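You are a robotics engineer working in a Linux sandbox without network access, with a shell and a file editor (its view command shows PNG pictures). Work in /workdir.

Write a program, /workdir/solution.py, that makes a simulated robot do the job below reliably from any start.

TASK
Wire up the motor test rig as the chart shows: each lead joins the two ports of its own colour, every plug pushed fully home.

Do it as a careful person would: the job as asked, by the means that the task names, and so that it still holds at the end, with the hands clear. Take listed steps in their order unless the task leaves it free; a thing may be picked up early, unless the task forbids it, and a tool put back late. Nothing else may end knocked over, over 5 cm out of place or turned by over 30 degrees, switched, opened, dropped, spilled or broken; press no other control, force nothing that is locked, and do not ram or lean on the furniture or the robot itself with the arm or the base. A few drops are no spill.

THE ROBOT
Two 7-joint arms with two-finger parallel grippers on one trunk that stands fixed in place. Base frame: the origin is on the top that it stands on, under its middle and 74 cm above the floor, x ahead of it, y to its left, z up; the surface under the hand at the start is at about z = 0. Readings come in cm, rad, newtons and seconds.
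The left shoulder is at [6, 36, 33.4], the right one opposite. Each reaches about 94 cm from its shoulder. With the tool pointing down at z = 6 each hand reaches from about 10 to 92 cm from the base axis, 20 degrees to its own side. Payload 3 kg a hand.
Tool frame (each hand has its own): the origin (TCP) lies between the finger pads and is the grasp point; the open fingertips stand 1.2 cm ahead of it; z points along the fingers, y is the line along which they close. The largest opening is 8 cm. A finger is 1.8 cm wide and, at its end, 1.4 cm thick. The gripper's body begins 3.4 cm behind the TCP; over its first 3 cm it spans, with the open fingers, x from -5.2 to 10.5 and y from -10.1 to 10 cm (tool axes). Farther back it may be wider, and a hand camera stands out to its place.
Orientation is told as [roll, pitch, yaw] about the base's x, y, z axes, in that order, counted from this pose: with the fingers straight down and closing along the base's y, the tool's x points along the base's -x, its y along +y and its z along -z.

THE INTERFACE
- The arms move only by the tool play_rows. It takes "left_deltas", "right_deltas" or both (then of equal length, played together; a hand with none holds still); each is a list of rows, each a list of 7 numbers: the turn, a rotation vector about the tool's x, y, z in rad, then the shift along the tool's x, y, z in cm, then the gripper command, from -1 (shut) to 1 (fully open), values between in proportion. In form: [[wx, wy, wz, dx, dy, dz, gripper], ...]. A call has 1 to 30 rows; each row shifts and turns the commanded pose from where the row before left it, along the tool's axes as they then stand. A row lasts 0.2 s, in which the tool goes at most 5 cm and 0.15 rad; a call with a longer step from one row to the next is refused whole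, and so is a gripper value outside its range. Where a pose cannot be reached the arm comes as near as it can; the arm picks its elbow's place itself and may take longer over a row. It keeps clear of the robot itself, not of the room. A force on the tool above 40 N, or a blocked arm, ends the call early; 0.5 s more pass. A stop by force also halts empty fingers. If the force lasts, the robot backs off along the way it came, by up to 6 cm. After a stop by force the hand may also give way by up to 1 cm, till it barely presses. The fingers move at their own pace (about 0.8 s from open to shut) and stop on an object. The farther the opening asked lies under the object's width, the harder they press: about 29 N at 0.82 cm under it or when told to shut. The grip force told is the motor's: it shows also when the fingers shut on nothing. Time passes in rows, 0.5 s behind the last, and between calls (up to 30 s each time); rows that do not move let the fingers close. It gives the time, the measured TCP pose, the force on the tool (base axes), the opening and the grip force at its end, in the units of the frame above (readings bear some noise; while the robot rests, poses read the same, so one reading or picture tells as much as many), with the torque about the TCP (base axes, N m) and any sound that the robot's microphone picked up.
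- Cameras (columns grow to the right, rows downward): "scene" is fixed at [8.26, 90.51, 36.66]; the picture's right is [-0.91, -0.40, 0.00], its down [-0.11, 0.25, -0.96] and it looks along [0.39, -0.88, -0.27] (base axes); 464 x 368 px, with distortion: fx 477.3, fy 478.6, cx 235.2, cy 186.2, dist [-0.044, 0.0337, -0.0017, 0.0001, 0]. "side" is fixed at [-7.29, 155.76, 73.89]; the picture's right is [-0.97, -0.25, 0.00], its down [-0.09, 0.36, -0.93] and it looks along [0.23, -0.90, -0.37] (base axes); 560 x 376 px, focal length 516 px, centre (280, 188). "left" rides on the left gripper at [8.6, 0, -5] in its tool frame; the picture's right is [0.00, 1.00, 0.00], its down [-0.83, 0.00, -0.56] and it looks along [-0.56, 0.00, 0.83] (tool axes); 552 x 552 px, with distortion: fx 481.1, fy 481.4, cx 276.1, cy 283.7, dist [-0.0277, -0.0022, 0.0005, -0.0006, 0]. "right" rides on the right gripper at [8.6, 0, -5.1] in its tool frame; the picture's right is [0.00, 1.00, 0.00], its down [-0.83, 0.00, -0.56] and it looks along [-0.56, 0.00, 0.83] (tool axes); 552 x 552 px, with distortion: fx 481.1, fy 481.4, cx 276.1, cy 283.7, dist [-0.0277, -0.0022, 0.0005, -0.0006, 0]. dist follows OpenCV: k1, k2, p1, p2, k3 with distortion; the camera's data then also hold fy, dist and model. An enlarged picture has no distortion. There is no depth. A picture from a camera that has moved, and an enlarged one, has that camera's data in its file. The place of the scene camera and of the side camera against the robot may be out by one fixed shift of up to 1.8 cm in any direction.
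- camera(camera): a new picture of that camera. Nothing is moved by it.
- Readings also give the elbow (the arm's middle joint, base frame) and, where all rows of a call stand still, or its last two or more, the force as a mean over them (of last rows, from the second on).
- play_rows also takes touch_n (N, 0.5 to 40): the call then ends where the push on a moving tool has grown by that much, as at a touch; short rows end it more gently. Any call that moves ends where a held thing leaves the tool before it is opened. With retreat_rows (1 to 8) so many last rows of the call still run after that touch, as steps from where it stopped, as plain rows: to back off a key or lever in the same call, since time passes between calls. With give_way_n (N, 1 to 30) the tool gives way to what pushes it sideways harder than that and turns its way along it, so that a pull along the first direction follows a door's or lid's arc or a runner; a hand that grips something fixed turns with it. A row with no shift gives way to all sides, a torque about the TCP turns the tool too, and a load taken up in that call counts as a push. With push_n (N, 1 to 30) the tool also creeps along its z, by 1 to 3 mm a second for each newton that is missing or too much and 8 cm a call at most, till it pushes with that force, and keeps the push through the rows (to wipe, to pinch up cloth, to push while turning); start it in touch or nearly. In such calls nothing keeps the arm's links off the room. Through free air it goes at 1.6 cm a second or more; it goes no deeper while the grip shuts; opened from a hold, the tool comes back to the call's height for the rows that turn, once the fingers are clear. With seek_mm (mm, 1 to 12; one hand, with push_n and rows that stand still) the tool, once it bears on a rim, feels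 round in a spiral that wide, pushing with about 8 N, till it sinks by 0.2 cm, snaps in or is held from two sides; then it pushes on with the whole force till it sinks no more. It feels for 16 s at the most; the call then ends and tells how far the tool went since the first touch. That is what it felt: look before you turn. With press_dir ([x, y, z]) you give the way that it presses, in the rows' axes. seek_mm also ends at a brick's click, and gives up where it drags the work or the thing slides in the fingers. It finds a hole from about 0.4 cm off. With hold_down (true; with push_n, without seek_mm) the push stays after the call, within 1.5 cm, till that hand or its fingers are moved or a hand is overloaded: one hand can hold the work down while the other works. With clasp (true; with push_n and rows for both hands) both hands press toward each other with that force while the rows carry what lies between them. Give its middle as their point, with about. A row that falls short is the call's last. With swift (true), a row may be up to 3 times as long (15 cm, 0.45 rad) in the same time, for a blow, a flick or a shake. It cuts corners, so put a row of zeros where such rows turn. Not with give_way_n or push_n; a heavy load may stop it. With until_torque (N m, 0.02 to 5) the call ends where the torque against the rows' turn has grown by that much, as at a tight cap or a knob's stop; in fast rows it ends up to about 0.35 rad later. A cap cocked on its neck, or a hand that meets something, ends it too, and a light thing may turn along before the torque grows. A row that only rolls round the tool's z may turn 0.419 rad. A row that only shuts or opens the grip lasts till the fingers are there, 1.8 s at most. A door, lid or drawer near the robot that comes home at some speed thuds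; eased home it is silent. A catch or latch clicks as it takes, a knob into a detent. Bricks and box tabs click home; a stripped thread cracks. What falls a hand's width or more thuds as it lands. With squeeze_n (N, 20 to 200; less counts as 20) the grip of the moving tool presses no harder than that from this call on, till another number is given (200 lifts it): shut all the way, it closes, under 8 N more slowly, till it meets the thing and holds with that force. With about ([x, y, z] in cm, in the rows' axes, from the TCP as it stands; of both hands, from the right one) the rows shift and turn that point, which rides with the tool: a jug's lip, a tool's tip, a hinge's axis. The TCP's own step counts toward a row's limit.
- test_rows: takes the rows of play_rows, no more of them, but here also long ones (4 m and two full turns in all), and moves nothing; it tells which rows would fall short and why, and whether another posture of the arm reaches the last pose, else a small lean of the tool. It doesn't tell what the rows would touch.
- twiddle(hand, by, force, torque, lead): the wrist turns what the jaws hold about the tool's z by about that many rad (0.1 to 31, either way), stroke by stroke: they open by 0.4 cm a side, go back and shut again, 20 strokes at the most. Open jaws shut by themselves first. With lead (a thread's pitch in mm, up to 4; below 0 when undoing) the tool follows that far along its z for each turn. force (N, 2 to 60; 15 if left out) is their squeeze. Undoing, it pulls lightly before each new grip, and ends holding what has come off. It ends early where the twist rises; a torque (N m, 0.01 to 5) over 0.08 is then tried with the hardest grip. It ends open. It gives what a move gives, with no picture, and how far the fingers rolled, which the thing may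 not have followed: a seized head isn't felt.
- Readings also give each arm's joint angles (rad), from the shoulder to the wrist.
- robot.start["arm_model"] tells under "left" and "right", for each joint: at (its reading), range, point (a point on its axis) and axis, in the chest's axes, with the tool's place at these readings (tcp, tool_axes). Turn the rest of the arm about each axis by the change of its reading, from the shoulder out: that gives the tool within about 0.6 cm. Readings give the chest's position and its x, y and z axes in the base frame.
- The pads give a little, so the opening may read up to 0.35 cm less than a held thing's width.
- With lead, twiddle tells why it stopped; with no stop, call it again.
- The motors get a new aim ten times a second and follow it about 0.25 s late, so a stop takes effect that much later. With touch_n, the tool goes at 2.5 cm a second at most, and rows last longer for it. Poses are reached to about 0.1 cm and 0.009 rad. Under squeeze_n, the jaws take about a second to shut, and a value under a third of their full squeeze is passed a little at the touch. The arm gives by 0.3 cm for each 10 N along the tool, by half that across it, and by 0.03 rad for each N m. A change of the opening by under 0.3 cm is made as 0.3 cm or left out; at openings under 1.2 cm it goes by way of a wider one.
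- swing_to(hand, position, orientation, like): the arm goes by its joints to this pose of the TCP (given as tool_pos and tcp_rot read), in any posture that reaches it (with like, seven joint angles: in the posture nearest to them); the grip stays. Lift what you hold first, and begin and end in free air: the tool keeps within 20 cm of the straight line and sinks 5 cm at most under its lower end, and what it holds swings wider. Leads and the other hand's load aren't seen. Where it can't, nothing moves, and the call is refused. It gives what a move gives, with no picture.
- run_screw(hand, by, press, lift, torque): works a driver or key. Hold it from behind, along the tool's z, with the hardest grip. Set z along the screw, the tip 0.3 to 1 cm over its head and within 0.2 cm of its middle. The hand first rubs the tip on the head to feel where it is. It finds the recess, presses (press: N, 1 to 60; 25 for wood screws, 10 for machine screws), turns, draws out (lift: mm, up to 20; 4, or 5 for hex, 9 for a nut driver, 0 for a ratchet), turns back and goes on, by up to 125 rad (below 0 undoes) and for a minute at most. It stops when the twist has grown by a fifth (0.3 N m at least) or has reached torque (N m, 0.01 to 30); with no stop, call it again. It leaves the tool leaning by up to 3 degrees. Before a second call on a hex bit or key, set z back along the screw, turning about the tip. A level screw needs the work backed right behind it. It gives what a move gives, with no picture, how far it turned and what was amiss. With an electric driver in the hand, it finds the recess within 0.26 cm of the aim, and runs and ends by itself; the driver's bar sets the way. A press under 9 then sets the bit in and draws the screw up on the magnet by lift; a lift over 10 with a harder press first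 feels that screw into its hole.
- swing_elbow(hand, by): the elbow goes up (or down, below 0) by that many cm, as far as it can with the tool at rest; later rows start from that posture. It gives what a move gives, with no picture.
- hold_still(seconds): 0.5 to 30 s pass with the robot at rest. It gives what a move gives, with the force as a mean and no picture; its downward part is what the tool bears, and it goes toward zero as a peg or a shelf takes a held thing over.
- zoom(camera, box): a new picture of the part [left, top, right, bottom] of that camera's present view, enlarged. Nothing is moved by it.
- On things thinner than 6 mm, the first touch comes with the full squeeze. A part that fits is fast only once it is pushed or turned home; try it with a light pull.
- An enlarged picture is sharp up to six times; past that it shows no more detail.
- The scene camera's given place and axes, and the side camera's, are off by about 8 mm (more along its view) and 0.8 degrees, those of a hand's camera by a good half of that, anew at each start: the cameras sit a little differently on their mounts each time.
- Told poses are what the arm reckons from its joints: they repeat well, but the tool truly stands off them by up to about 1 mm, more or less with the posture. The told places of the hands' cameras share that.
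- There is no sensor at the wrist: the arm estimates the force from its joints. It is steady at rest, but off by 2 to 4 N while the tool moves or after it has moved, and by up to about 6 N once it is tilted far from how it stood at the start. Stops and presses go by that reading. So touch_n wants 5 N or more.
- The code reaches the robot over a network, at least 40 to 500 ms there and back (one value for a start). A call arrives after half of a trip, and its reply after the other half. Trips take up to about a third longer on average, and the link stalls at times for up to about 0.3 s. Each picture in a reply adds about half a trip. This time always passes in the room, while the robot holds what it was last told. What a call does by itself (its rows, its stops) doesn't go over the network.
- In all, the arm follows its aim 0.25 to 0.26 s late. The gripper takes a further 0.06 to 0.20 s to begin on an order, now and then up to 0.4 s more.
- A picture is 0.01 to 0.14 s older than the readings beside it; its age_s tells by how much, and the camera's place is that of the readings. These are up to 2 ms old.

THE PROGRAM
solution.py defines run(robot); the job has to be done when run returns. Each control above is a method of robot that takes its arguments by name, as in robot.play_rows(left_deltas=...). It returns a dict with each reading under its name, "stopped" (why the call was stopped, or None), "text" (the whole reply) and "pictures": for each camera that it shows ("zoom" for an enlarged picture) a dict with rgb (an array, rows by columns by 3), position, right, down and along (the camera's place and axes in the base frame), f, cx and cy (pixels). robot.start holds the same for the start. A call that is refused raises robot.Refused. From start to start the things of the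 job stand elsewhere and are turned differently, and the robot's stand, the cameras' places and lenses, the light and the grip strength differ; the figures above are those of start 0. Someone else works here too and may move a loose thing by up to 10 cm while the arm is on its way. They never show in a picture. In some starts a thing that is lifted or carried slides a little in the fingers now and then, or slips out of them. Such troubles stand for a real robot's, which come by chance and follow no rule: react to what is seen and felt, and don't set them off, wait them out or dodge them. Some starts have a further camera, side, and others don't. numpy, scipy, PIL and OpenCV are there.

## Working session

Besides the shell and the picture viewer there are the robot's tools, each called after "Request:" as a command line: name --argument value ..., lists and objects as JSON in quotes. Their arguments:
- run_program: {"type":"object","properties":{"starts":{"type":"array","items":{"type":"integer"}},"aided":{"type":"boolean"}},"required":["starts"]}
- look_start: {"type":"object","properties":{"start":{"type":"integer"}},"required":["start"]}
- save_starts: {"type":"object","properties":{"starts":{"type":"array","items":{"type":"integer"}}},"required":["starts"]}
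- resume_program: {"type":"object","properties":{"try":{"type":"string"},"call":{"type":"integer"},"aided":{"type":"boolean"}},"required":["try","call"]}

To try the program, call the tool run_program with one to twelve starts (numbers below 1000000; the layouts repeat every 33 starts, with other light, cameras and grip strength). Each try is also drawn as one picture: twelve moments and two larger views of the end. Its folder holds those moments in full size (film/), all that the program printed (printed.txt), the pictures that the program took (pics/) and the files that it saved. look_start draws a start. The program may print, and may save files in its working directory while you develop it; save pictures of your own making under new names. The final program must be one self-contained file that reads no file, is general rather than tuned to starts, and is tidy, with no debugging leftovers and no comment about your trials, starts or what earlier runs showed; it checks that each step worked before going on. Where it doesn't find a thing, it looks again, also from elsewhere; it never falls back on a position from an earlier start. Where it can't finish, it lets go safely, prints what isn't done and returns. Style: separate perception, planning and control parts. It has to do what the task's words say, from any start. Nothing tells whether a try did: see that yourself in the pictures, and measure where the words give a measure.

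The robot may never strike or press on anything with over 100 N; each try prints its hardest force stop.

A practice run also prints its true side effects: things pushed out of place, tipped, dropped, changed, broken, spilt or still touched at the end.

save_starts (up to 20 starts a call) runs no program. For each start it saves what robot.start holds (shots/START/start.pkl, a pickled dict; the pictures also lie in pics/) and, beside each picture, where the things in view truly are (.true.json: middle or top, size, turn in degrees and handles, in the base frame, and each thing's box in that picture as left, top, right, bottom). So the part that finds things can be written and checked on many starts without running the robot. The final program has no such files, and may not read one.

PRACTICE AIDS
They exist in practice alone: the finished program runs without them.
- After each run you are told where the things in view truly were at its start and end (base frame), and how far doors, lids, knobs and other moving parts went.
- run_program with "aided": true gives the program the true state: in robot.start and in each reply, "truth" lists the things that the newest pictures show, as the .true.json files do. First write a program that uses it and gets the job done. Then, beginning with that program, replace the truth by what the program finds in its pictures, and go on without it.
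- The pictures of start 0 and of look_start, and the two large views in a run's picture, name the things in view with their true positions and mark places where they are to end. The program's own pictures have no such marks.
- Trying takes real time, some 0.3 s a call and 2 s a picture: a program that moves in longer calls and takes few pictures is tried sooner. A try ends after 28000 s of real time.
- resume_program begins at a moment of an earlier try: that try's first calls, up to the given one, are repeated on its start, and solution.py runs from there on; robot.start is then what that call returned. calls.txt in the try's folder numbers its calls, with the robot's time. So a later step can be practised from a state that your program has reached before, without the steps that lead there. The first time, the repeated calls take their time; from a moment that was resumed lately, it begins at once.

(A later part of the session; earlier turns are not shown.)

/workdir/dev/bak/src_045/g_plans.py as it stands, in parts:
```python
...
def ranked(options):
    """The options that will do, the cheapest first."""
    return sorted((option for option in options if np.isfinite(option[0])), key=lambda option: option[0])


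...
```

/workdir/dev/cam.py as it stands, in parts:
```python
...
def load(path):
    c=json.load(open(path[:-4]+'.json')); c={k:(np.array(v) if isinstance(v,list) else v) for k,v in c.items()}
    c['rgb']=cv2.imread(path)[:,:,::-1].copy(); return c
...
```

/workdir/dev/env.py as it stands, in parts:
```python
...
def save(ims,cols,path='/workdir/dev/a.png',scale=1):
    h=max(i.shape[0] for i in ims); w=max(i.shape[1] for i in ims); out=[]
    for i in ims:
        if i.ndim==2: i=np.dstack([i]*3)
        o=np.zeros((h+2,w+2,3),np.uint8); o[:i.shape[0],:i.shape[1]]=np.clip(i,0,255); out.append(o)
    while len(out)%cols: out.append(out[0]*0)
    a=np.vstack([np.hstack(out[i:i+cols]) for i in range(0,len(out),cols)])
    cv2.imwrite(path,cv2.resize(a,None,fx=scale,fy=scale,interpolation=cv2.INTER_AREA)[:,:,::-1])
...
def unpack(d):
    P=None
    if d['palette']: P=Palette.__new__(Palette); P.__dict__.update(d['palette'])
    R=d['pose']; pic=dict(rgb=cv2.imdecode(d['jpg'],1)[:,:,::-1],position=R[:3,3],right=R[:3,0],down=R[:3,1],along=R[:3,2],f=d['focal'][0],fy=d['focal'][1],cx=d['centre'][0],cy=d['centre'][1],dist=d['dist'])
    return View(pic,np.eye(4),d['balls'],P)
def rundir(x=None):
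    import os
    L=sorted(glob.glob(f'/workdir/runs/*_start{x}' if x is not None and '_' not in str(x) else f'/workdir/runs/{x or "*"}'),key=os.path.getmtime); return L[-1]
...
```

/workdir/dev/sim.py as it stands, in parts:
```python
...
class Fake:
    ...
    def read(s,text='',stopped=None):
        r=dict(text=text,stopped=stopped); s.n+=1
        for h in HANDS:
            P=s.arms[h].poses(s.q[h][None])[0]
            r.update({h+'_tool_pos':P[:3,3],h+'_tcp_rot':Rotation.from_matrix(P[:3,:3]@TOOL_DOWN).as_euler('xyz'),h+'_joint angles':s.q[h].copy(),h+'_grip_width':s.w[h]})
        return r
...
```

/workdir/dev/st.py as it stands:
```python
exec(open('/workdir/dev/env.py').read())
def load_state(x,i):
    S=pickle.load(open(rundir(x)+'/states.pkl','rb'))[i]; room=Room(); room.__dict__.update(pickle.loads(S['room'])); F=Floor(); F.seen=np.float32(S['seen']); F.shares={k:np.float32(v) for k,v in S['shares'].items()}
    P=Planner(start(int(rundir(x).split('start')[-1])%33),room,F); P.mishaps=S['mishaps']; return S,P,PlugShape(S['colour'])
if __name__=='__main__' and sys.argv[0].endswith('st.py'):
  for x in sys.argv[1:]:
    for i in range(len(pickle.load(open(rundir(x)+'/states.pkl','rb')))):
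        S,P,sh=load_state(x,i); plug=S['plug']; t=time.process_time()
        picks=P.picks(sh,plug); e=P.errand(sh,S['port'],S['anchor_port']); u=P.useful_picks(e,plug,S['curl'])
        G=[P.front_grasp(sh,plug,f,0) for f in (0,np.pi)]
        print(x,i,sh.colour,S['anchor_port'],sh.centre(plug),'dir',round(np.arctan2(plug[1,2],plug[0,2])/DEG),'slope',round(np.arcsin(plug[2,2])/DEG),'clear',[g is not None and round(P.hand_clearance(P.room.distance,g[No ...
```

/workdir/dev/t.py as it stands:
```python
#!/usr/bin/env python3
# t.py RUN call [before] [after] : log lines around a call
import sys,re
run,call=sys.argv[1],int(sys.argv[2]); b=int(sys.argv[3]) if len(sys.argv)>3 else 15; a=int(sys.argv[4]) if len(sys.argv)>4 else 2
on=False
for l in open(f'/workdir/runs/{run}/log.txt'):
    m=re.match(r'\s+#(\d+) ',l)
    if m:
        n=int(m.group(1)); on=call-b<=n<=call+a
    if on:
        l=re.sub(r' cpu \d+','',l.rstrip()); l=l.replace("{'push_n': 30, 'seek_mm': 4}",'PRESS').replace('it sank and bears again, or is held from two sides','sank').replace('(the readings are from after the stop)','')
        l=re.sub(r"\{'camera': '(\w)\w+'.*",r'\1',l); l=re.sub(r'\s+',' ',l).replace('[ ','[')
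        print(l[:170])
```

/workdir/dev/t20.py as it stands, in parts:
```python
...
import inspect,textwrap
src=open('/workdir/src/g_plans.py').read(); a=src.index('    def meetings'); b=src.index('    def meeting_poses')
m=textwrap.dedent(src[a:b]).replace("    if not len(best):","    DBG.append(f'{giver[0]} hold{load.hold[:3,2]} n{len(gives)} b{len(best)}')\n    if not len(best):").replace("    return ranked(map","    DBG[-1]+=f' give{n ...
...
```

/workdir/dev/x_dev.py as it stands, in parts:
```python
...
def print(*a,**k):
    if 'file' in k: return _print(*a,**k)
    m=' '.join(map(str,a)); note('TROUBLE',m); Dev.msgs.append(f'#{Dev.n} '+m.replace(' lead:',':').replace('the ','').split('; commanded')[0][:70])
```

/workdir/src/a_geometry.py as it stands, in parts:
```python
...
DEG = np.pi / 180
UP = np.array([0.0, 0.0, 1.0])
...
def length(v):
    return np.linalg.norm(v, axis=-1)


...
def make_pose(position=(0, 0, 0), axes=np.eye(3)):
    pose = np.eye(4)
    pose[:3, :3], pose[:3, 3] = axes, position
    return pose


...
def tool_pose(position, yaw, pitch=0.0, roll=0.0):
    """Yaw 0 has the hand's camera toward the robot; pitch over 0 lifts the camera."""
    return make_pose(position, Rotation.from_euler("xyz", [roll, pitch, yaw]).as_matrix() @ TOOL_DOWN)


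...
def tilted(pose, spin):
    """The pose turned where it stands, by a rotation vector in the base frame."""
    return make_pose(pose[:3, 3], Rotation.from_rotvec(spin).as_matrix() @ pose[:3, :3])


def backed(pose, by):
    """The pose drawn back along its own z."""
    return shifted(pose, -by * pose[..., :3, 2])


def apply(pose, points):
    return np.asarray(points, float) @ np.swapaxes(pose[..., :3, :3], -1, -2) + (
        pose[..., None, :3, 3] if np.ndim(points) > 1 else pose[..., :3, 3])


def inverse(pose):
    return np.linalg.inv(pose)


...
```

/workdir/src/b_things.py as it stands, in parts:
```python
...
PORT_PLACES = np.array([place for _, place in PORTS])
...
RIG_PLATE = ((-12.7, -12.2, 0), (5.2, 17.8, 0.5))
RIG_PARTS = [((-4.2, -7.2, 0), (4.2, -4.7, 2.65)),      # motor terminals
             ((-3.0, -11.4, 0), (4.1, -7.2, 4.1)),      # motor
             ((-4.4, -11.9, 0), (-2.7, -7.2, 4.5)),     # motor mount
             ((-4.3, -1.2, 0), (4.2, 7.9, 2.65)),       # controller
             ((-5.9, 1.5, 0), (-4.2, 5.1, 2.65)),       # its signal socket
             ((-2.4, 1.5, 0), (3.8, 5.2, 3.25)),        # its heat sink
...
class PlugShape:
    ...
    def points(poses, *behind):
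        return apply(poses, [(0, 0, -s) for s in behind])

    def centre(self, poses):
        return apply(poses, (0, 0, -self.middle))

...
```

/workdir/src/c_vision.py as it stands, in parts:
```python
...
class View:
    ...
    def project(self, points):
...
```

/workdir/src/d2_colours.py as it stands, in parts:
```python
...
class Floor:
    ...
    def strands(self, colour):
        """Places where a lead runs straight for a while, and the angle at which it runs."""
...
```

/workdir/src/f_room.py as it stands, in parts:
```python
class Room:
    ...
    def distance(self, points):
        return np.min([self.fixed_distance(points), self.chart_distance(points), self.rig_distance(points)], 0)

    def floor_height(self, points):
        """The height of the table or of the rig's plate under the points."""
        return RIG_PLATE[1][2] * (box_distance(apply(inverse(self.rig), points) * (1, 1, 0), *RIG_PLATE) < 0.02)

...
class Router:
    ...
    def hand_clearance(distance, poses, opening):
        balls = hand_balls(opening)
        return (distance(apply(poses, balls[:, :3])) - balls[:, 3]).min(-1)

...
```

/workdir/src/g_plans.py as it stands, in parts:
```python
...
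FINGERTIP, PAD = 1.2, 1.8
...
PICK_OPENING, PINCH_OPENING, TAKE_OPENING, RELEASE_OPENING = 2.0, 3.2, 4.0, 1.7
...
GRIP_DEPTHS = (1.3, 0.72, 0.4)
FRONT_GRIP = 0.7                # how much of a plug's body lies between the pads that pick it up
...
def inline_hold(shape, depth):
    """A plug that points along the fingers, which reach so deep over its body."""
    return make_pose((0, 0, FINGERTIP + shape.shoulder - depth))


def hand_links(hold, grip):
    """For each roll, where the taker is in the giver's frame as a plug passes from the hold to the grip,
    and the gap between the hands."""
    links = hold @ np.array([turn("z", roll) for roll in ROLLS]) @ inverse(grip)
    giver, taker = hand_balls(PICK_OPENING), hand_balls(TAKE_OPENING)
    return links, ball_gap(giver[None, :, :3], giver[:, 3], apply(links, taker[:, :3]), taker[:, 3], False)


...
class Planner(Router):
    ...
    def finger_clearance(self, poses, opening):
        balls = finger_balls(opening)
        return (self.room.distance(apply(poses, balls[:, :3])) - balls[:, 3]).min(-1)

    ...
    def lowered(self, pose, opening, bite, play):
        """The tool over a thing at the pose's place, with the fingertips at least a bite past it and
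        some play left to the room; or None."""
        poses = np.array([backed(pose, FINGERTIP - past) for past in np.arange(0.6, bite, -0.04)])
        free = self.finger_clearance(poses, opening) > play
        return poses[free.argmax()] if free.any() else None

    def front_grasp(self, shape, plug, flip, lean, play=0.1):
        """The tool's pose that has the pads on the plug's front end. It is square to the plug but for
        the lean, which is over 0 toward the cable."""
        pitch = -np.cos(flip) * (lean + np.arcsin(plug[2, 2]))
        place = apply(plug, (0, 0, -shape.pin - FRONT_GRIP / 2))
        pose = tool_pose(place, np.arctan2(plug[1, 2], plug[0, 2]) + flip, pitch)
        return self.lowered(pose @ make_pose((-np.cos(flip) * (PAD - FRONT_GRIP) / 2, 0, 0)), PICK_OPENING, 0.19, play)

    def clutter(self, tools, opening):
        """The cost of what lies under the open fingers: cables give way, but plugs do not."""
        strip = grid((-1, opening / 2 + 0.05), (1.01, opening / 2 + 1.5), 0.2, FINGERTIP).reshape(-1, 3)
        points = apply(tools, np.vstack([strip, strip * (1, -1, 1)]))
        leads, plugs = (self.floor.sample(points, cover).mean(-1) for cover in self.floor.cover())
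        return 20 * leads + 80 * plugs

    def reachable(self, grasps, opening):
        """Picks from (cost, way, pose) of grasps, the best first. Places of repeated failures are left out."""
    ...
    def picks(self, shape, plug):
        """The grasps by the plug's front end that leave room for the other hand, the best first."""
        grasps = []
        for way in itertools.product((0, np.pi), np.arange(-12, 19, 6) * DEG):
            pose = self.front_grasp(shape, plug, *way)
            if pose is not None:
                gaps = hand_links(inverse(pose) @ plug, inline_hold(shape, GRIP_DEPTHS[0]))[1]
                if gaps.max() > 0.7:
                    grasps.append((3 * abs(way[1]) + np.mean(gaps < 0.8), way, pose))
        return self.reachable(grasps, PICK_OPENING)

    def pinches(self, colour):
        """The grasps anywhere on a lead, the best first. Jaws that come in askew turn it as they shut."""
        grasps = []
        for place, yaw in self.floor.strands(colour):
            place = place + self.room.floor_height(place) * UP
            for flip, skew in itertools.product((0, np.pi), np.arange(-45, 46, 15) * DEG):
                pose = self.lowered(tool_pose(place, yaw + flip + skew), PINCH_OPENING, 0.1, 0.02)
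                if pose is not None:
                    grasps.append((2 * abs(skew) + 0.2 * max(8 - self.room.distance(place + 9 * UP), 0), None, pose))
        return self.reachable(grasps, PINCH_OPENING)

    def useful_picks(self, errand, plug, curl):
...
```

```bash
cd /workdir && cp -r src dev/bak/src_055 && python3 - <<'EOF'
import re
def sub(path, old, new):
    s=open(path).read(); assert s.count(old)==1,(path,old[:60],s.count(old)); open(path,'w').write(s.replace(old,new))
G='src/g_plans.py'
sub(G,'''        poses = np.array([backed(pose, FINGERTIP - past) for past in np.arange(0.6, bite, -0.04)])
        free = self.finger_clearance(poses, opening) > play
''','''        poses = np.array([backed(pose, FINGERTIP - past) for past in np.arange(0.6, bite, -0.04)])
        free = np.minimum(self.finger_clearance(poses, opening), self.finger_clearance(poses, 1.1)) > play
''')
sub(G,'''    def front_grasp(self, shape, plug, flip, lean, play=0.1):
        """The tool's pose that has the pads on the plug's front end. It is square to the plug but for
        the lean, which is over 0 toward the cable."""
        pitch = -np.cos(flip) * (lean + np.arcsin(plug[2, 2]))
        place = apply(plug, (0, 0, -shape.pin - FRONT_GRIP / 2))
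        pose = tool_pose(place, np.arctan2(plug[1, 2], plug[0, 2]) + flip, pitch)
        return self.lowered(pose @ make_pose((-np.cos(flip) * (PAD - FRONT_GRIP) / 2, 0, 0)), PICK_OPENING, 0.19, play)
''','''    def front_grasp(self, shape, plug, flip, lean, bank, play=0.1):
        """The tool's pose that has the pads on the plug's front end. It is square to the plug but for
        the lean, which is over 0 toward the cable, and banks about it to keep a finger over an edge."""
        pitch = -np.cos(flip) * (lean + np.arcsin(plug[2, 2]))
        place = apply(plug, (0, 0, -shape.pin - FRONT_GRIP / 2))
        pose = tilted(tool_pose(place, np.arctan2(plug[1, 2], plug[0, 2]) + flip, pitch), bank * plug[:3, 2])
        return self.lowered(pose @ make_pose((-np.cos(flip) * (PAD - FRONT_GRIP) / 2, 0, 0)), PICK_OPENING, -0.05, play)
''')
sub(G,'''        return 20 * leads + 80 * plugs
''','''        return np.where(plugs < 0.15, 20 * leads + 80 * plugs, np.inf)
''')
sub(G,'''        for way in itertools.product((0, np.pi), np.arange(-12, 19, 6) * DEG):
            pose = self.front_grasp(shape, plug, *way)
            if pose is not None:
                gaps = hand_links(inverse(pose) @ plug, inline_hold(shape, GRIP_DEPTHS[0]))[1]
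                if gaps.max() > 0.7:
                    grasps.append((3 * abs(way[1]) + np.mean(gaps < 0.8), way, pose))
        return self.reachable(grasps, PICK_OPENING)
''','''        for flip, lean in itertools.product((0, np.pi), np.arange(-12, 19, 6) * DEG):
            options = []
            for bank in np.array((0, -8, 8, -16, 16)) * DEG:
                pose = self.front_grasp(shape, plug, flip, lean, bank)
                if pose is not None:
                    bite = FINGERTIP - apply(inverse(pose) @ plug, -(shape.pin + FRONT_GRIP / 2) * UP)[2]
                    options.append((12 * max(0.3 - bite, 0) + 3 * (abs(lean) + abs(bank)), (flip, lean, bank), pose))
            for cost, way, pose in ranked(options)[:2]:
                gaps = hand_links(inverse(pose) @ plug, inline_hold(shape, GRIP_DEPTHS[0]))[1]
                if gaps.max() > 0.7:
                    grasps.append((cost + np.mean(gaps < 0.8), way, pose))
        return self.reachable(grasps, PICK_OPENING)
''')
s=open('dev/st.py').read().replace('P.front_grasp(sh,plug,f,0)','P.front_grasp(sh,plug,f,0,0)'); open('dev/st.py','w').write(s)
EOF
python3 dev/st.py $(cd runs; ls -d 04[5678]_start* | while read d; do [ -f $d/states.pkl ] && echo $d; done) 2>&1 | cut -c1-190
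```

```text
046_start2 0 white 9 [23.95 -0.46  0.6 ] dir -77 slope -1 clear [False, False] picks 14 useful [('l', [180.0, 0.0, 8.0], np.float64(7.6)), ('l', [0.0, 0.0, 8.0], np.float64(8.3))] 1s
046_start2 1 white 9 [14.11  5.04  0.59] dir -154 slope 0 clear [np.float64(0.1), np.float64(-2.8)] picks 5 useful [('r', [0.0, -6.0, 0.0], np.float64(5.7)), ('l', [0.0, 0.0, 0.0], np.float6
046_start2 2 white 9 [14.06  7.25  0.58] dir -164 slope 0 clear [np.float64(0.1), np.float64(-2.5)] picks 3 useful [('l', [0.0, -6.0, 0.0], np.float64(10.8))] 1s
046_start4 0 white 9 [23.67 -7.34  0.59] dir -60 slope 0 clear [np.float64(0.1), np.float64(0.1)] picks 23 useful [('l', [180.0, 6.0, 8.0], np.float64(18.9)), ('l', [0.0, 0.0, 8.0], np.float
048_start0 0 blue 0 [25.82 -7.78  1.61] dir -139 slope -36 clear [False, False] picks 0 useful [] 0s
048_start0 1 yellow None [ 37.02 -14.05   0.55] dir 39 slope 1 clear [False, False] picks 0 useful [] 0s
048_start0 2 yellow None [31.63 -9.88  1.03] dir 56 slope 1 clear [False, False] picks 0 useful [] 0s
048_start0 3 yellow 1 [33.2  -8.26  1.03] dir -66 slope 0 clear [False, False] picks 0 useful [] 0s
048_start2 0 white 9 [24.92 -0.39  1.81] dir 28 slope -31 clear [False, False] picks 0 useful [] 0s
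048_start2 1 white 9 [21.71  4.46  0.6 ] dir 74 slope 0 clear [np.float64(-0.9), np.float64(-0.9)] picks 8 useful [('r', [180.0, 12.0, -8.0], np.float64(11.8)), ('l', [180.0, 12.0, -8.0], np
048_start2 2 orange 2 [ 25.72 -12.14   0.6 ] dir 167 slope -2 clear [np.float64(0.1), np.float64(0.1)] picks 22 useful [('l', [180.0, 0.0, -8.0], np.float64(6.6)), ('l', [0.0, 0.0, 0.0], np.
048_start2 3 orange 2 [ 25.95 -12.2    0.57] dir -12 slope 0 clear [np.float64(0.1), np.float64(0.1)] picks 15 useful [('l', [180.0, 0.0, 8.0], np.float64(11.2)), ('r', [180.0, 0.0, 8.0], np
048_start5 0 orange 2 [ 45.81 -21.13   0.88] dir -10 slope -18 clear [False, False] picks 0 useful [] 0s
048_start5 1 black 11 [21.32  3.6   0.52] dir 122 slope 0 clear [np.float64(0.1), np.float64(0.1)] picks 6 useful [('r', [180.0, 0.0, -8.0], np.float64(9.5)), ('l', [180.0, 0.0, -8.0], np.fl
048_start5 2 black 11 [34.8  6.3  3.1] dir -2 slope -1 clear [False, False] picks 0 useful [] 0s
048_start5 3 black 11 [24.43  3.56  0.56] dir -98 slope 0 clear [False, False] picks 0 useful [] 0s
048_start8 0 orange 2 [ 26.63 -12.65   0.88] dir 175 slope -17 clear [False, False] picks 6 useful [('l', [180.0, 12.0, -8.0], np.float64(8.1)), ('r', [180.0, 12.0, -8.0], np.float64(9.1))] 
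048_start8 1 yellow 1 [ 33.25 -10.05   1.11] dir 119 slope -22 clear [False, False] picks 0 useful [] 0s
048_start8 2 yellow 1 [ 33.96 -10.94   1.05] dir -49 slope 0 clear [False, False] picks 0 useful [] 0s
048_start8 3 yellow 1 [31.86 -8.63  1.03] dir 38 slope 0 clear [False, False] picks 0 useful [] 0s
048_start8 4 yellow 1 [35.75 -3.77  5.13] dir 167 slope -13 clear [False, False] picks 0 useful [] 0s
048_start9 0 orange 2 [24.6  -0.65  0.78] dir -156 slope -19 clear [np.float64(0.1), np.float64(0.1)] picks 10 useful [('l', [180.0, 12.0, 0.0], np.float64(8.4)), ('r', [180.0, 12.0, 0.0], n
048_start9 1 orange 2 [24.09 -4.95  0.69] dir -140 slope -12 clear [np.float64(0.1), np.float64(0.1)] picks 11 useful [('l', [180.0, 12.0, 8.0], np.float64(8.5)), ('r', [180.0, 12.0, 8.0], n
048_start9 2 orange 2 [32.76  1.69  1.06] dir 29 slope 0 clear [False, False] picks 0 useful [] 0s
048_start9 3 orange 2 [24.21 -6.23  0.67] dir -130 slope -12 clear [False, False] picks 4 useful [('l', [180.0, 12.0, 8.0], np.float64(10.4)), ('r', [180.0, 12.0, 8.0], np.float64(11.0))] 1s
048_start9 4 blue None [ 42.86 -21.73   0.53] dir 66 slope 1 clear [np.float64(0.1), np.float64(0.1)] picks 0 useful [] 0s
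048_start9 5 blue None [ 45.15 -21.97   0.52] dir 78 slope 0 clear [np.float64(-0.0), np.float64(-0.0)] picks 0 useful [] 0s
048_start9 6 red 10 [15.59 19.83  0.55] dir 128 slope 0 clear [np.float64(-0.4), np.float64(-3.8)] picks 0 useful [] 0s
```

```bash
cd /workdir && python3 - <<'EOF'
def sub(path, old, new):
    s=open(path).read(); assert s.count(old)==1,(path,old[:60],s.count(old)); open(path,'w').write(s.replace(old,new))
G='src/g_plans.py'
sub(G,'''    def pinches(self, colour):
        """The grasps anywhere on a lead, the best first. Jaws that come in askew turn it as they shut."""
        grasps = []
        for place, yaw in self.floor.strands(colour):
            place = place + self.room.floor_height(place) * UP
            for flip, skew in itertools.product((0, np.pi), np.arange(-45, 46, 15) * DEG):
                pose = self.lowered(tool_pose(place, yaw + flip + skew), PINCH_OPENING, 0.1, 0.02)
                if pose is not None:
                    grasps.append((2 * abs(skew) + 0.2 * max(8 - self.room.distance(place + 9 * UP), 0), None, pose))
        return self.reachable(grasps, PINCH_OPENING)
''','''    def pinches(self, shape, plug=None):
        """The grasps on or just behind a plug, else anywhere on its lead, the best first.
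        Jaws that come in askew turn the lead as they shut."""
        if plug is None:
            spots = [(place + self.room.floor_height(place) * UP, yaw) for place, yaw in self.floor.strands(shape.colour)]
        else:
            spots = [(place, np.arctan2(plug[1, 2], plug[0, 2]))
                     for place in shape.points(plug, *np.arange(shape.pin + 0.7, shape.end + 2, 0.7))]
        grasps = []
        for (place, yaw), flip, skew in itertools.product(spots, (0, np.pi), np.arange(-45, 46, 15) * DEG):
            for pitch in np.array((0, 20, -20)) * DEG:
                pose = self.lowered(tool_pose(place, yaw + flip + skew, pitch), PINCH_OPENING, 0.1, 0.02)
                if pose is not None and self.hand_clearance(self.room.distance, pose[None], PINCH_OPENING)[0] > 0:
                    cramped = max(8 - self.room.distance(place + 9 * UP), 0)
                    grasps.append((2 * abs(skew) + 4 * abs(pitch) + 0.2 * cramped, None, pose))
                    break
        return self.reachable(grasps, PINCH_OPENING)
''')
open('dev/st2.py','w').write('''exec(open('/workdir/dev/st.py').read())
for a in sys.argv[1:]:
    x,i=a.split(':'); S,P,sh=load_state(x,int(i)); plug=S['plug']; t=time.process_time()
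    u=P.pinches(sh,plug)
    print(a,sh.colour,apply(inverse(P.room.rig),sh.centre(plug)),len(u),[(p.hand[0],round(float(p.cost),1),round(float(-apply(inverse(plug),p.pose[:3,3])[2]),1),round(float(abs(p.pose[:3,1]@plug[:3,2])),1),round(float(p.pose[2,2]),2)) for p in u[:1]],f'{time.process_time()-t:.0f}s')
''')
EOF
python3 dev/st2.py 048_start0:0 048_start0:1 048_start0:2 048_start0:3 048_start2:0 048_start5:0 048_start5:3 048_start8:1 048_start8:2 048_start8:3 048_start9:2 048_start9:4 048_start9:6 2>&1 | cut -c1-190; cat dev/ng.py
```

```text
048_start0:0 blue [-11.77  -8.21   1.61] 117 [('l', 0.1, 6.6, 0.0, -1.0)] 0s
048_start0:1 yellow [ -0.55 -14.45   0.55] 60 [('l', 1.8, 6.3, 0.0, -1.0)] 0s
048_start0:2 yellow [ -5.95 -10.3    1.02] 104 [('l', 1.5, 6.3, 0.3, -1.0)] 0s
048_start0:3 yellow [-4.38 -8.67  1.03] 0 [] 0s
048_start2:0 white [-12.89  -0.65   1.83] 115 [('l', 0.9, 3.3, 0.0, -1.0)] 0s
048_start5:0 orange [  7.96 -16.43   0.89] 56 [('l', 1.4, 6.5, 0.0, -1.0)] 0s
048_start5:3 black [-13.47   8.17   0.57] 0 [] 0s
048_start8:1 yellow [ -4.44 -10.31   1.12] 7 [('l', 9.1, 6.5, 0.2, -1.0)] 0s
048_start8:2 yellow [ -3.74 -11.21   1.06] 2 [('l', 4.5, 5.8, 0.7, -0.94)] 0s
048_start8:3 yellow [-5.83 -8.9   1.04] 96 [('l', 1.5, 5.6, 0.0, -1.0)] 0s
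048_start9:2 orange [-4.87  1.27  1.07] 3 [('l', 2.6, 6.3, 0.7, -1.0)] 0s
048_start9:4 blue [  5.22 -22.     0.55] 75 [('l', 2.6, 6.3, 0.5, -1.0)] 0s
048_start9:6 red [-22.25  19.43   0.56] 72 [('r', 1.0, 5.6, 0.0, -1.0)] 0s
exec(open('/workdir/dev/env.py').read())
import re
ims=[]
for x in sys.argv[1:]:
    d=rundir(x); cam=None; last=''
    for l in open(d+'/log.txt'):
        m=re.match(r'\s+#(\d+) camera',l)
        if m: cam=int(m[1])
        if l.startswith('> choose_pick'): tag=l.split()[2]
        if 'fit' in l and ' rest ' in l: last=l; c=np.array(re.search(r'\[(.*?)\]',l)[1].split(),float)
        if l.startswith('TROUBLE') and ('no plug can' in l or 'no loose' in l):
            p=picmap(d)[cam]; pic=loadpic(p); v=View(pic); u=np.clip(v.project(c),140,412).astype(int)
            im=cv2.resize(pic['rgb'][u[1]-140:u[1]+140,u[0]-140:u[0]+140],(340,340)); im=np.clip(im*1.15,0,255).astype(np.uint8)
            q=(v.project(c)-u+140)*340/280; cv2.circle(im,q.astype(int).tolist(),25,(255,0,255),1)
            cv2.putText(im,f'{x[-2:]} #{cam} {tag}',(5,18),0,.55,(255,255,255),2); ims.append(im); print(x,cam,tag,c,re.search(r'slope \S+',last)[0])
save(ims,4)
```

```bash
cd /workdir && cat > dev/rigv.py <<'EOF'
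exec(open('/workdir/dev/env.py').read())
rigs,views,seated=pickle.load(open(rundir(sys.argv[1])+'/ports.pkl','rb'))
rig=rigs['left']; ims=[]
for i in map(int,sys.argv[2].split(',')):
    v=unpack(views[i]); im=np.ascontiguousarray(np.clip(v.image*1.2,0,255).astype(np.uint8))
    if len(sys.argv)>3:
      for lo,hi in RIG_PARTS+[RIG_PLATE]:
        C=np.array(list(itertools.product(*zip(lo,hi)))); U=v.project(apply(rig,C))
        for a,b in itertools.combinations(range(8),2):
            if (C[a]!=C[b]).sum()==1 and max(C[a,2],C[b,2])>0: cv2.line(im,U[a].astype(int).tolist(),U[b].astype(int).tolist(),(255,0,255),1)
    ims.append(im)
print(len(views),ims[0].shape); save(ims,len(ims))
EOF
python3 dev/rigv.py 048_start8 1,7 b
```

```text
9 (552, 552, 3)
```

View /workdir/dev/a.png

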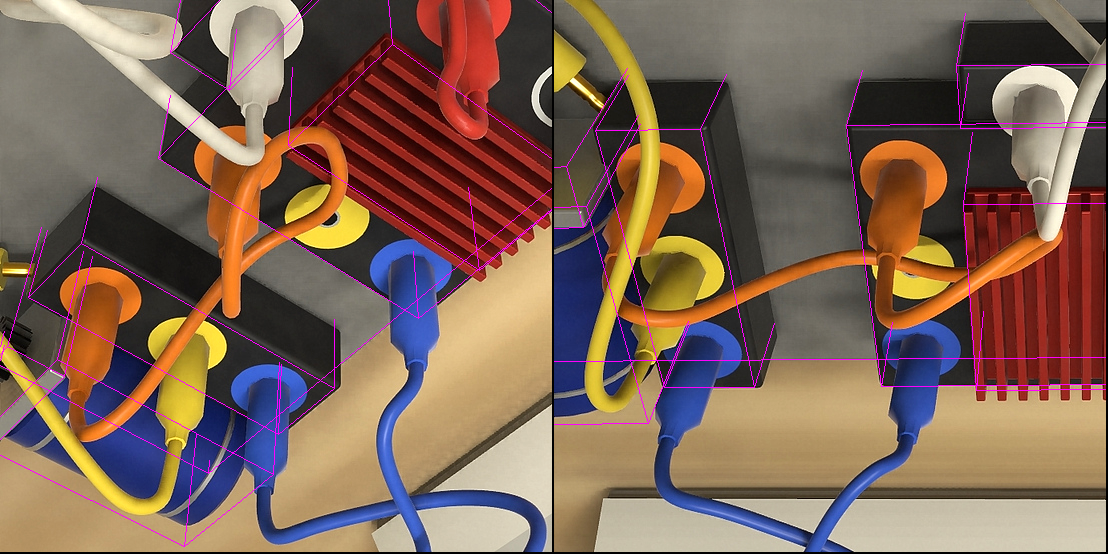

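```bash
cd /workdir && cat > dev/rigv2.py <<'EOF'
exec(open('/workdir/dev/env.py').read())
rigs,views,seated=pickle.load(open(rundir(sys.argv[1])+'/ports.pkl','rb'))
rig=rigs['left']; ims=[]
for i in (0,3,6):
    v=unpack(views[i]); S=3; c=v.project(apply(rig,(-3.5,-9.5,2))); c=np.clip(c,60,492).astype(int); o=c-60
    im=cv2.resize(np.clip(v.image[o[1]:o[1]+120,o[0]:o[0]+120]*1.3,0,255).astype(np.uint8),None,fx=S,fy=S,interpolation=cv2.INTER_CUBIC)
    for lo,hi in RIG_PARTS[2:3]:
        C=np.array(list(itertools.product(*zip(lo,hi)))); U=(v.project(apply(rig,C))-o+.5)*S
        for a,b in itertools.combinations(range(8),2):
            if (C[a]!=C[b]).sum()==1: cv2.line(im,U[a].astype(int).tolist(),U[b].astype(int).tolist(),(255,0,255),1)
    ims.append(im)
save(ims,3)
EOF
python3 dev/rigv2.py 048_start4
```

```text
(no output)
```

View /workdir/dev/a.png

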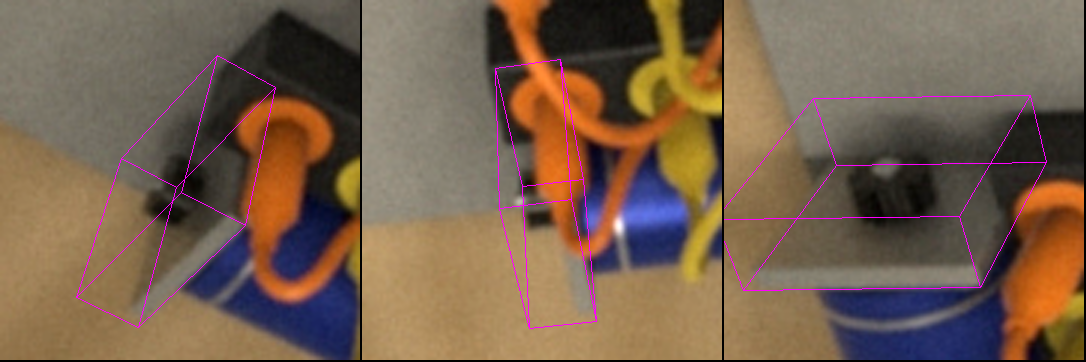

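```bash
cd /workdir && grep -h ' rest ' runs/04[678]_start*/log.txt | grep fit | python3 -c "
import sys,re,numpy as np
T=[];F=[]
for l in sys.stdin:
    f=float(re.search(r'fit ([\d.]+)( \||$)',l.strip())[1]); m=re.search(r'err \[(.*?)\]',l)
    (T if m and np.linalg.norm(np.array(m[1].split(),float))<1 else F).append(f)
print(len(T),np.sort(T)[:25]); print(len(F),np.sort(F))
"; grep -h ' near ' runs/04[678]_start*/log.txt | grep -o 'fit \[[0-9.]*' | cut -c6- | sort -n | head -12 | xargs; for k in over hold; do grep -h " $k " runs/04[678]_start*/log.txt | grep -o 'fit [0-9.]*$' | cut -c5- | sort -n | head -14 | xargs; done; grep -h "heard.*pop" -c runs/04[678]_start*/log.txt | xargs; python3 dev/t.py 048_start0 337 6 1
```

```text
90 [0.69 0.69 0.73 0.75 0.77 0.8  0.8  0.81 0.81 0.81 0.82 0.82 0.82 0.83
 0.83 0.84 0.84 0.84 0.84 0.84 0.84 0.84 0.84 0.85 0.85]
48 [0.14 0.15 0.15 0.21 0.23 0.32 0.32 0.35 0.36 0.38 0.38 0.4  0.4  0.51
 0.52 0.55 0.61 0.76 0.84 0.84 0.84 0.84 0.85 0.86 0.87 0.88 0.88 0.88
 0.88 0.88 0.88 0.88 0.88 0.88 0.88 0.88 0.89 0.89 0.89 0.89 0.89 0.89
 0.89 0.89 0.89 0.89 0.9  0.9 ]
0.44 0.45 0.46 0.52 0.56 0.58 0.59 0.61 0.61 0.63 0.63 0.63
0.41 0.48 0.49 0.52 0.53 0.54 0.55 0.57 0.57 0.58 0.58 0.59 0.59 0.59
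0.27 0.35 0.42 0.44 0.44 0.45 0.48 0.48 0.48 0.49 0.49 0.5 0.5 0.51
1 2 1 0 0 0 3 3 0 2 2 4
 #331 t551 play r [40.46 -5.54 7.39] [0 -3 165] w 1.08 F [3. -1. 0.]
 #332 t556 play r [40.66 -5.51 5.34] [1 -2 165] w 1.03 F [1. 1. 2.] PRESS sank heard: snap
 #333 t557 play r [40.68 -5.35 5.47] [1 -2 165] w 1.68 F [1. 4. 2.]
 #334 t558 play r [40.78 -5.46 7.57] [1 -2 165] w 1.73 F [1. -0. -1.]
 #335 t560 play r [40.76 -5.47 7.59] [1 -2 165] w 5.93 F [1. -0. -1.]
 #336 t561 play r [40.75 -5.46 13.39] [1 -3 165] w 5.93 F [-3. -0. -6.]
 #337 t562 swin r [40.97 -8.3 14.44] [5 -3 162] w 5.98 F [-8. 6. -11.] the force on the tool passed its limit at 45 N 
TROUBLE blue lead: the right arm was stopped (stopped (right hand): the force on the tool passed its limit at 45 N ; the commanded pose is now the measured one)
> recover
> set_down left
> set_down right
 #338 t564 swin r [36.97 -37.05 44.03] [0 0 90] w 5.96 F [3. 2. -1.] heard: pop
> check_ports
```

```bash
cd /workdir && python3 - <<'EOF'
import re,glob,numpy as np
R=[]
for d in sorted(glob.glob('runs/04[5678]_start*')):
    try: L=open(d+'/log.txt').read().splitlines()
    except: continue
    P=[(l,re.search(r'#(\d+) t\d+ (\w+) (\w) \[(.*?)\] \[.*?\] w ([\d.]+) F \[(.*?)\]',l)) for l in L]
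    P=[m for l,m in P if m]
    for a,b,c in zip(P,P[1:],P[2:]):
        if a[2]==b[2]=='play' and 5.7<float(a[5])<6.2 and 5.7<float(b[5])<6.2 and float(b[4].split()[2])-float(a[4].split()[2])>4:
            Fa,Fb=(np.array(m[6].split(),float) for m in (a,b)); R.append((np.linalg.norm(Fb),d[5:],b[1],Fa,Fb,np.array(c[6].split(),float)))
R.sort(key=lambda r:-r[0]); print(len(R))
for r in R[:10]: print(r)
print(np.mean([r[4] for r in R],0),np.std([r[4] for r in R],0),np.mean([r[4]-r[3] for r in R],0),np.std([r[4]-r[3] for r in R],0))
EOF
```

```text
114
(np.float64(6.708203932499369), '048_start0', '336', array([ 1., -0., -1.]), array([-3., -0., -6.]), array([ -8.,   6., -11.]))
(np.float64(4.47213595499958), '048_start0', '667', array([ 2.,  0., -3.]), array([ 4., -0., -2.]), array([ 3., -0., -2.]))
(np.float64(4.123105625617661), '046_start4', '293', array([-1.,  1., -1.]), array([-2.,  2., -3.]), array([-1.,  2., -1.]))
(np.float64(4.123105625617661), '048_start4', '611', array([-2.,  2., -2.]), array([-3.,  2., -2.]), array([ 0.,  3., -2.]))
(np.float64(3.7416573867739413), '048_start5', '749', array([-1.,  2., -0.]), array([-2., -1., -3.]), array([-2., -1., -0.]))
(np.float64(3.7416573867739413), '048_start9', '770', array([-2.,  1., -2.]), array([-2.,  1., -3.]), array([-0.,  2., -2.]))
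(np.float64(3.605551275463989), '048_start0', '706', array([ 2., -0., -2.]), array([ 3.,  0., -2.]), array([ 2.,  1., -1.]))
(np.float64(3.605551275463989), '048_start4', '249', array([ 3., -0., -2.]), array([ 2., -0., -3.]), array([ 2., -0.,  0.]))
(np.float64(3.605551275463989), '048_start4', '291', array([-0.,  1.,  0.]), array([-0.,  3., -2.]), array([-0.,  1., -2.]))
(np.float64(3.605551275463989), '048_start5', '487', array([1., 1., 1.]), array([ 3.,  2., -0.]), array([1., 2., 0.]))
[ 0.01754386  0.10526316 -0.71929825] [1.4447877  1.10317263 1.15096277] [ 0.07017544 -0.1754386  -0.0877193 ] [1.16768851 1.16412465 1.20351389]
```

```bash
cd /workdir && grep -n -A14 "push_pin_home . red>7\|push_pin_home \w* red>7" runs/048_start9/log.txt | sed 's/; the commanded.*//' | cut -c1-200 | tail -22; grep -n "pop\|TROUBLE" runs/048_start9/log.txt | cut -c1-150 | tail -8; cat dev/p.py; python3 dev/p.py 7,6,10 048_start9
```

```text
1151:> push_pin_home left red>7 . cpu 72
1152-   #835 t1378 play l [36.17  7.22  6.87] [ 0 -1 45] w 1.07 F [0. 0. 1.]   
1153-   #836 t1383 play l [36.35  7.08  5.34] [ 0  0 45] w 1.05 F [-1.  0.  3.] {'push_n': 30, 'seek_mm': 4} it sank and bears again, or is held from two sides 
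1154-   #837 t1385 play l [36.22  7.15  9.94] [ 0 -1 45] w 1.05 F [-0.  0. -2.]   
1155-> measure_hold left cpu 72
1156-   #838 zoom {'camera': 'left', 'box': [158, 321, 379, 542]}
1157-   fit 76 hold red tip [0.22 0.12 3.74] tilt [1. 0.] abs 0 moved [ 0.03  0.12 -0.06] [-0.  0.] roll 0 fit 0.85
1158-   #839 t1390 play l [36.22  7.13  6.82] [ 0 -1 45] w 1.05 F [ 0. -1. -0.]   
1159-   #840 t1394 play l [36.35  7.1   5.12] [-1  0 45] w 1.05 F [-1.  1.  7.] {'push_n': 30, 'seek_mm': 4} it sank and bears again, or is held from two sides heard: snap
1160-   #841 t1396 play l [36.32  7.11  5.12] [-1  0 45] w 1.74 F [-1. -1.  1.]   
1161-   #842 t1397 play l [36.31  7.04  7.28] [-1  0 45] w 1.74 F [0. 0. 1.]   
1162-   #843 t1398 play l [36.31  7.05  7.27] [-1  0 45] w 6.05 F [0. 0. 1.]   
1163-   #844 t1399 play l [36.23  7.15 13.33] [-1  0 45] w 6.05 F [ 0. -0.  0.]   
1164-   #845 t1402 swin l [42.29 16.72 25.32] [ -7   3 -11] w 6.05 F [1. 0. 0.]   
1165-   #846 t1404 swin l [41.79 29.7  37.38] [ -3  -4 -60] w 6.05 F [ 1. -1. -0.]   
586:TROUBLE the right hand did not get there (out of reach)
613:TROUBLE blue lead: the left hand did not get there (out of reach)
617:TROUBLE the left hand did not get there (out of reach)
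640:TROUBLE blue lead: no plug can be taken where it lies
723:TROUBLE yellow lead: the right hand did not get there (stopped in row 5 (right hand): the held thing left the tool; the commanded pose is now the 
987:TROUBLE red lead: the plug sits badly in the fingers
1071:TROUBLE red lead: no plug can be taken where it lies
1086:   #785 t1294 play r [29.23 13.17  7.83] [ 0  0 60] w 1.07 F [-3.  2. -1.]   heard: pop
exec(open('/workdir/dev/env.py').read())
ims=[]
idx=[int(i) for i in sys.argv[1].split(',')]
for x in sys.argv[2:]:
    rigs,V,seated=pickle.load(open(rundir(x)+'/ports.pkl','rb'))
    for i in idx:
        v=unpack(V[i-9]); im=np.clip(v.image*1.2,0,255); cv2.putText(im,f'{x}:{i}',(5,25),0,.8,(255,255,255),2); ims.append(im)
save(ims,min(len(ims),4),scale=.62)
```

View /workdir/dev/a.png

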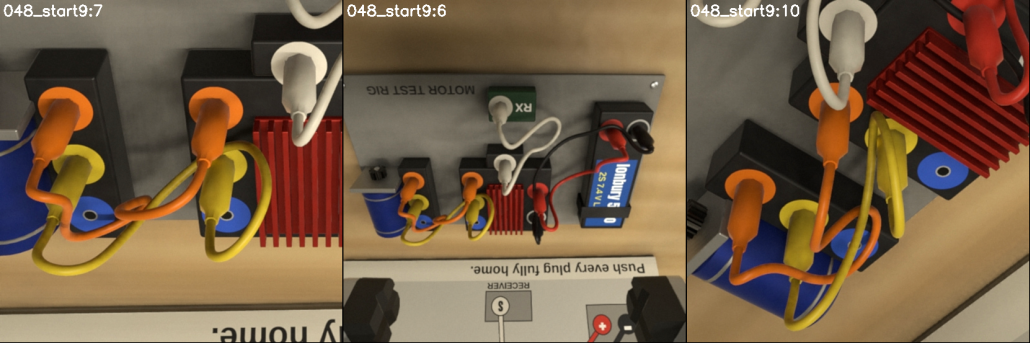

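```bash
cd /workdir && python3 - <<'EOF'
exec(open('/workdir/dev/env.py').read())
for x in ('048_start9','048_start4','048_start5','048_start8','048_start2','048_start0'):
    rigs,V,seated=pickle.load(open(rundir(x)+'/ports.pkl','rb'))
    T={}
    for v in V[-9:]:
        for t in v['truth']:
            if t['name'].endswith('plug'):
                p=length((apply(rigs['left'],PORT_PLACES)-t['centre'])[:,:2]); 
                if p.min()<.7: T[int(p.argmin())]=t
    print(x,' '.join(f"{i}:{T[i]['centre'][2]-PORT_PLACES[i][2]:.2f}/{T[i]['tilt']}" for i in sorted(T)),'| believed',sorted(map(int,seated)))
print(T[1])
EOF
```

```text
048_start9 1:1.05/1 2:1.05/0 4:1.05/1 5:1.05/1 6:1.15/1 7:1.35/1 10:1.04/0 11:1.04/1 | believed [1, 2, 4, 5, 6, 7, 8, 9, 10, 11]
048_start4 0:1.05/0 1:1.05/0 2:1.05/0 3:1.05/0 4:1.05/1 5:1.05/0 6:1.05/0 7:1.05/1 10:1.04/1 11:1.04/1 | believed [0, 1, 2, 3, 4, 5, 6, 7, 8, 9, 10, 11]
048_start5 0:1.05/1 1:1.05/0 2:1.05/1 3:1.05/0 4:1.05/1 5:1.05/1 7:1.05/1 10:1.04/1 11:1.04/1 | believed [0, 1, 2, 3, 4, 5, 7, 8, 9, 10, 11]
048_start8 0:1.05/0 1:1.05/0 2:1.05/1 3:1.05/1 5:1.05/0 6:1.05/0 7:1.05/1 10:1.04/0 11:1.04/1 | believed [0, 1, 2, 3, 5, 6, 7, 8, 9, 10, 11]
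048_start2 0:1.05/1 1:1.05/0 2:1.05/0 3:1.05/0 4:1.05/0 5:1.05/1 7:1.05/1 10:1.04/0 11:1.14/1 | believed [0, 1, 2, 3, 4, 5, 7, 10, 11]
048_start0 0:1.05/1 1:1.05/1 2:1.15/0 3:1.15/1 6:1.05/1 7:1.05/1 10:1.04/0 11:1.04/1 | believed [0, 1, 2, 3, 5, 6, 7, 8, 9, 10, 11]
{'name': 'yellow plug', 'centre': [37.7, -5.6, 3.7], 'size': [1.1, 1.1, 4.7], 'yaw': -2.0, 'tilt': 1, 'foot_top_z': [1.3, 6.1]}
```

```bash
cd /workdir && cat > dev/fin.py <<'EOF'
exec(open('/workdir/dev/env.py').read())
for d in sorted(glob.glob(f'/workdir/runs/{sys.argv[1]}')):
    try: rigs,V,seated=pickle.load(open(d+'/ports.pkl','rb'))
    except Exception: continue
    T={}
    for v in V[-9:]:
        for t in v['truth'] or ():
            p=length((apply(rigs['left'],PORT_PLACES)-t['centre'])[:,:2])
            if 'plug' in t['name'] and p.min()<.7 and t['tilt']<20: T[int(p.argmin())]=t
    if V: print(d.split('/')[-1],' '.join(f"{i}:{T[i]['foot_top_z'][0]:.1f},{T[i]['centre'][2]:.1f},{T[i]['foot_top_z'][1]:.1f}" for i in sorted(T) if len(sys.argv)<3 or i in (8,9)),'| unseen',[int(i) for i in seated if i not in T],'open',[i for i in range(12) if i not in seated])
if len(sys.argv)>2: print({t['name'] for v in V for t in v['truth']})
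EOF
python3 dev/fin.py '04[5-8]*' w
```

```text
046_start0  | unseen [9] open [0, 1, 2, 3, 4, 5, 6, 7, 8, 10, 11]
048_start0  | unseen [9, 8, 5] open [4]
048_start2  | unseen [] open [6, 8, 9]
048_start4  | unseen [9, 8] open []
048_start5  | unseen [9, 8] open [6]
048_start8  | unseen [9, 8] open [4]
048_start9  | unseen [9, 8] open [0, 3]
{'red lead', 'yellow plug', 'blue plug', 'blue lead', 'orange lead', 'orange plug', 'red plug', 'white lead', 'black lead', 'black plug', 'yellow lead'}
```

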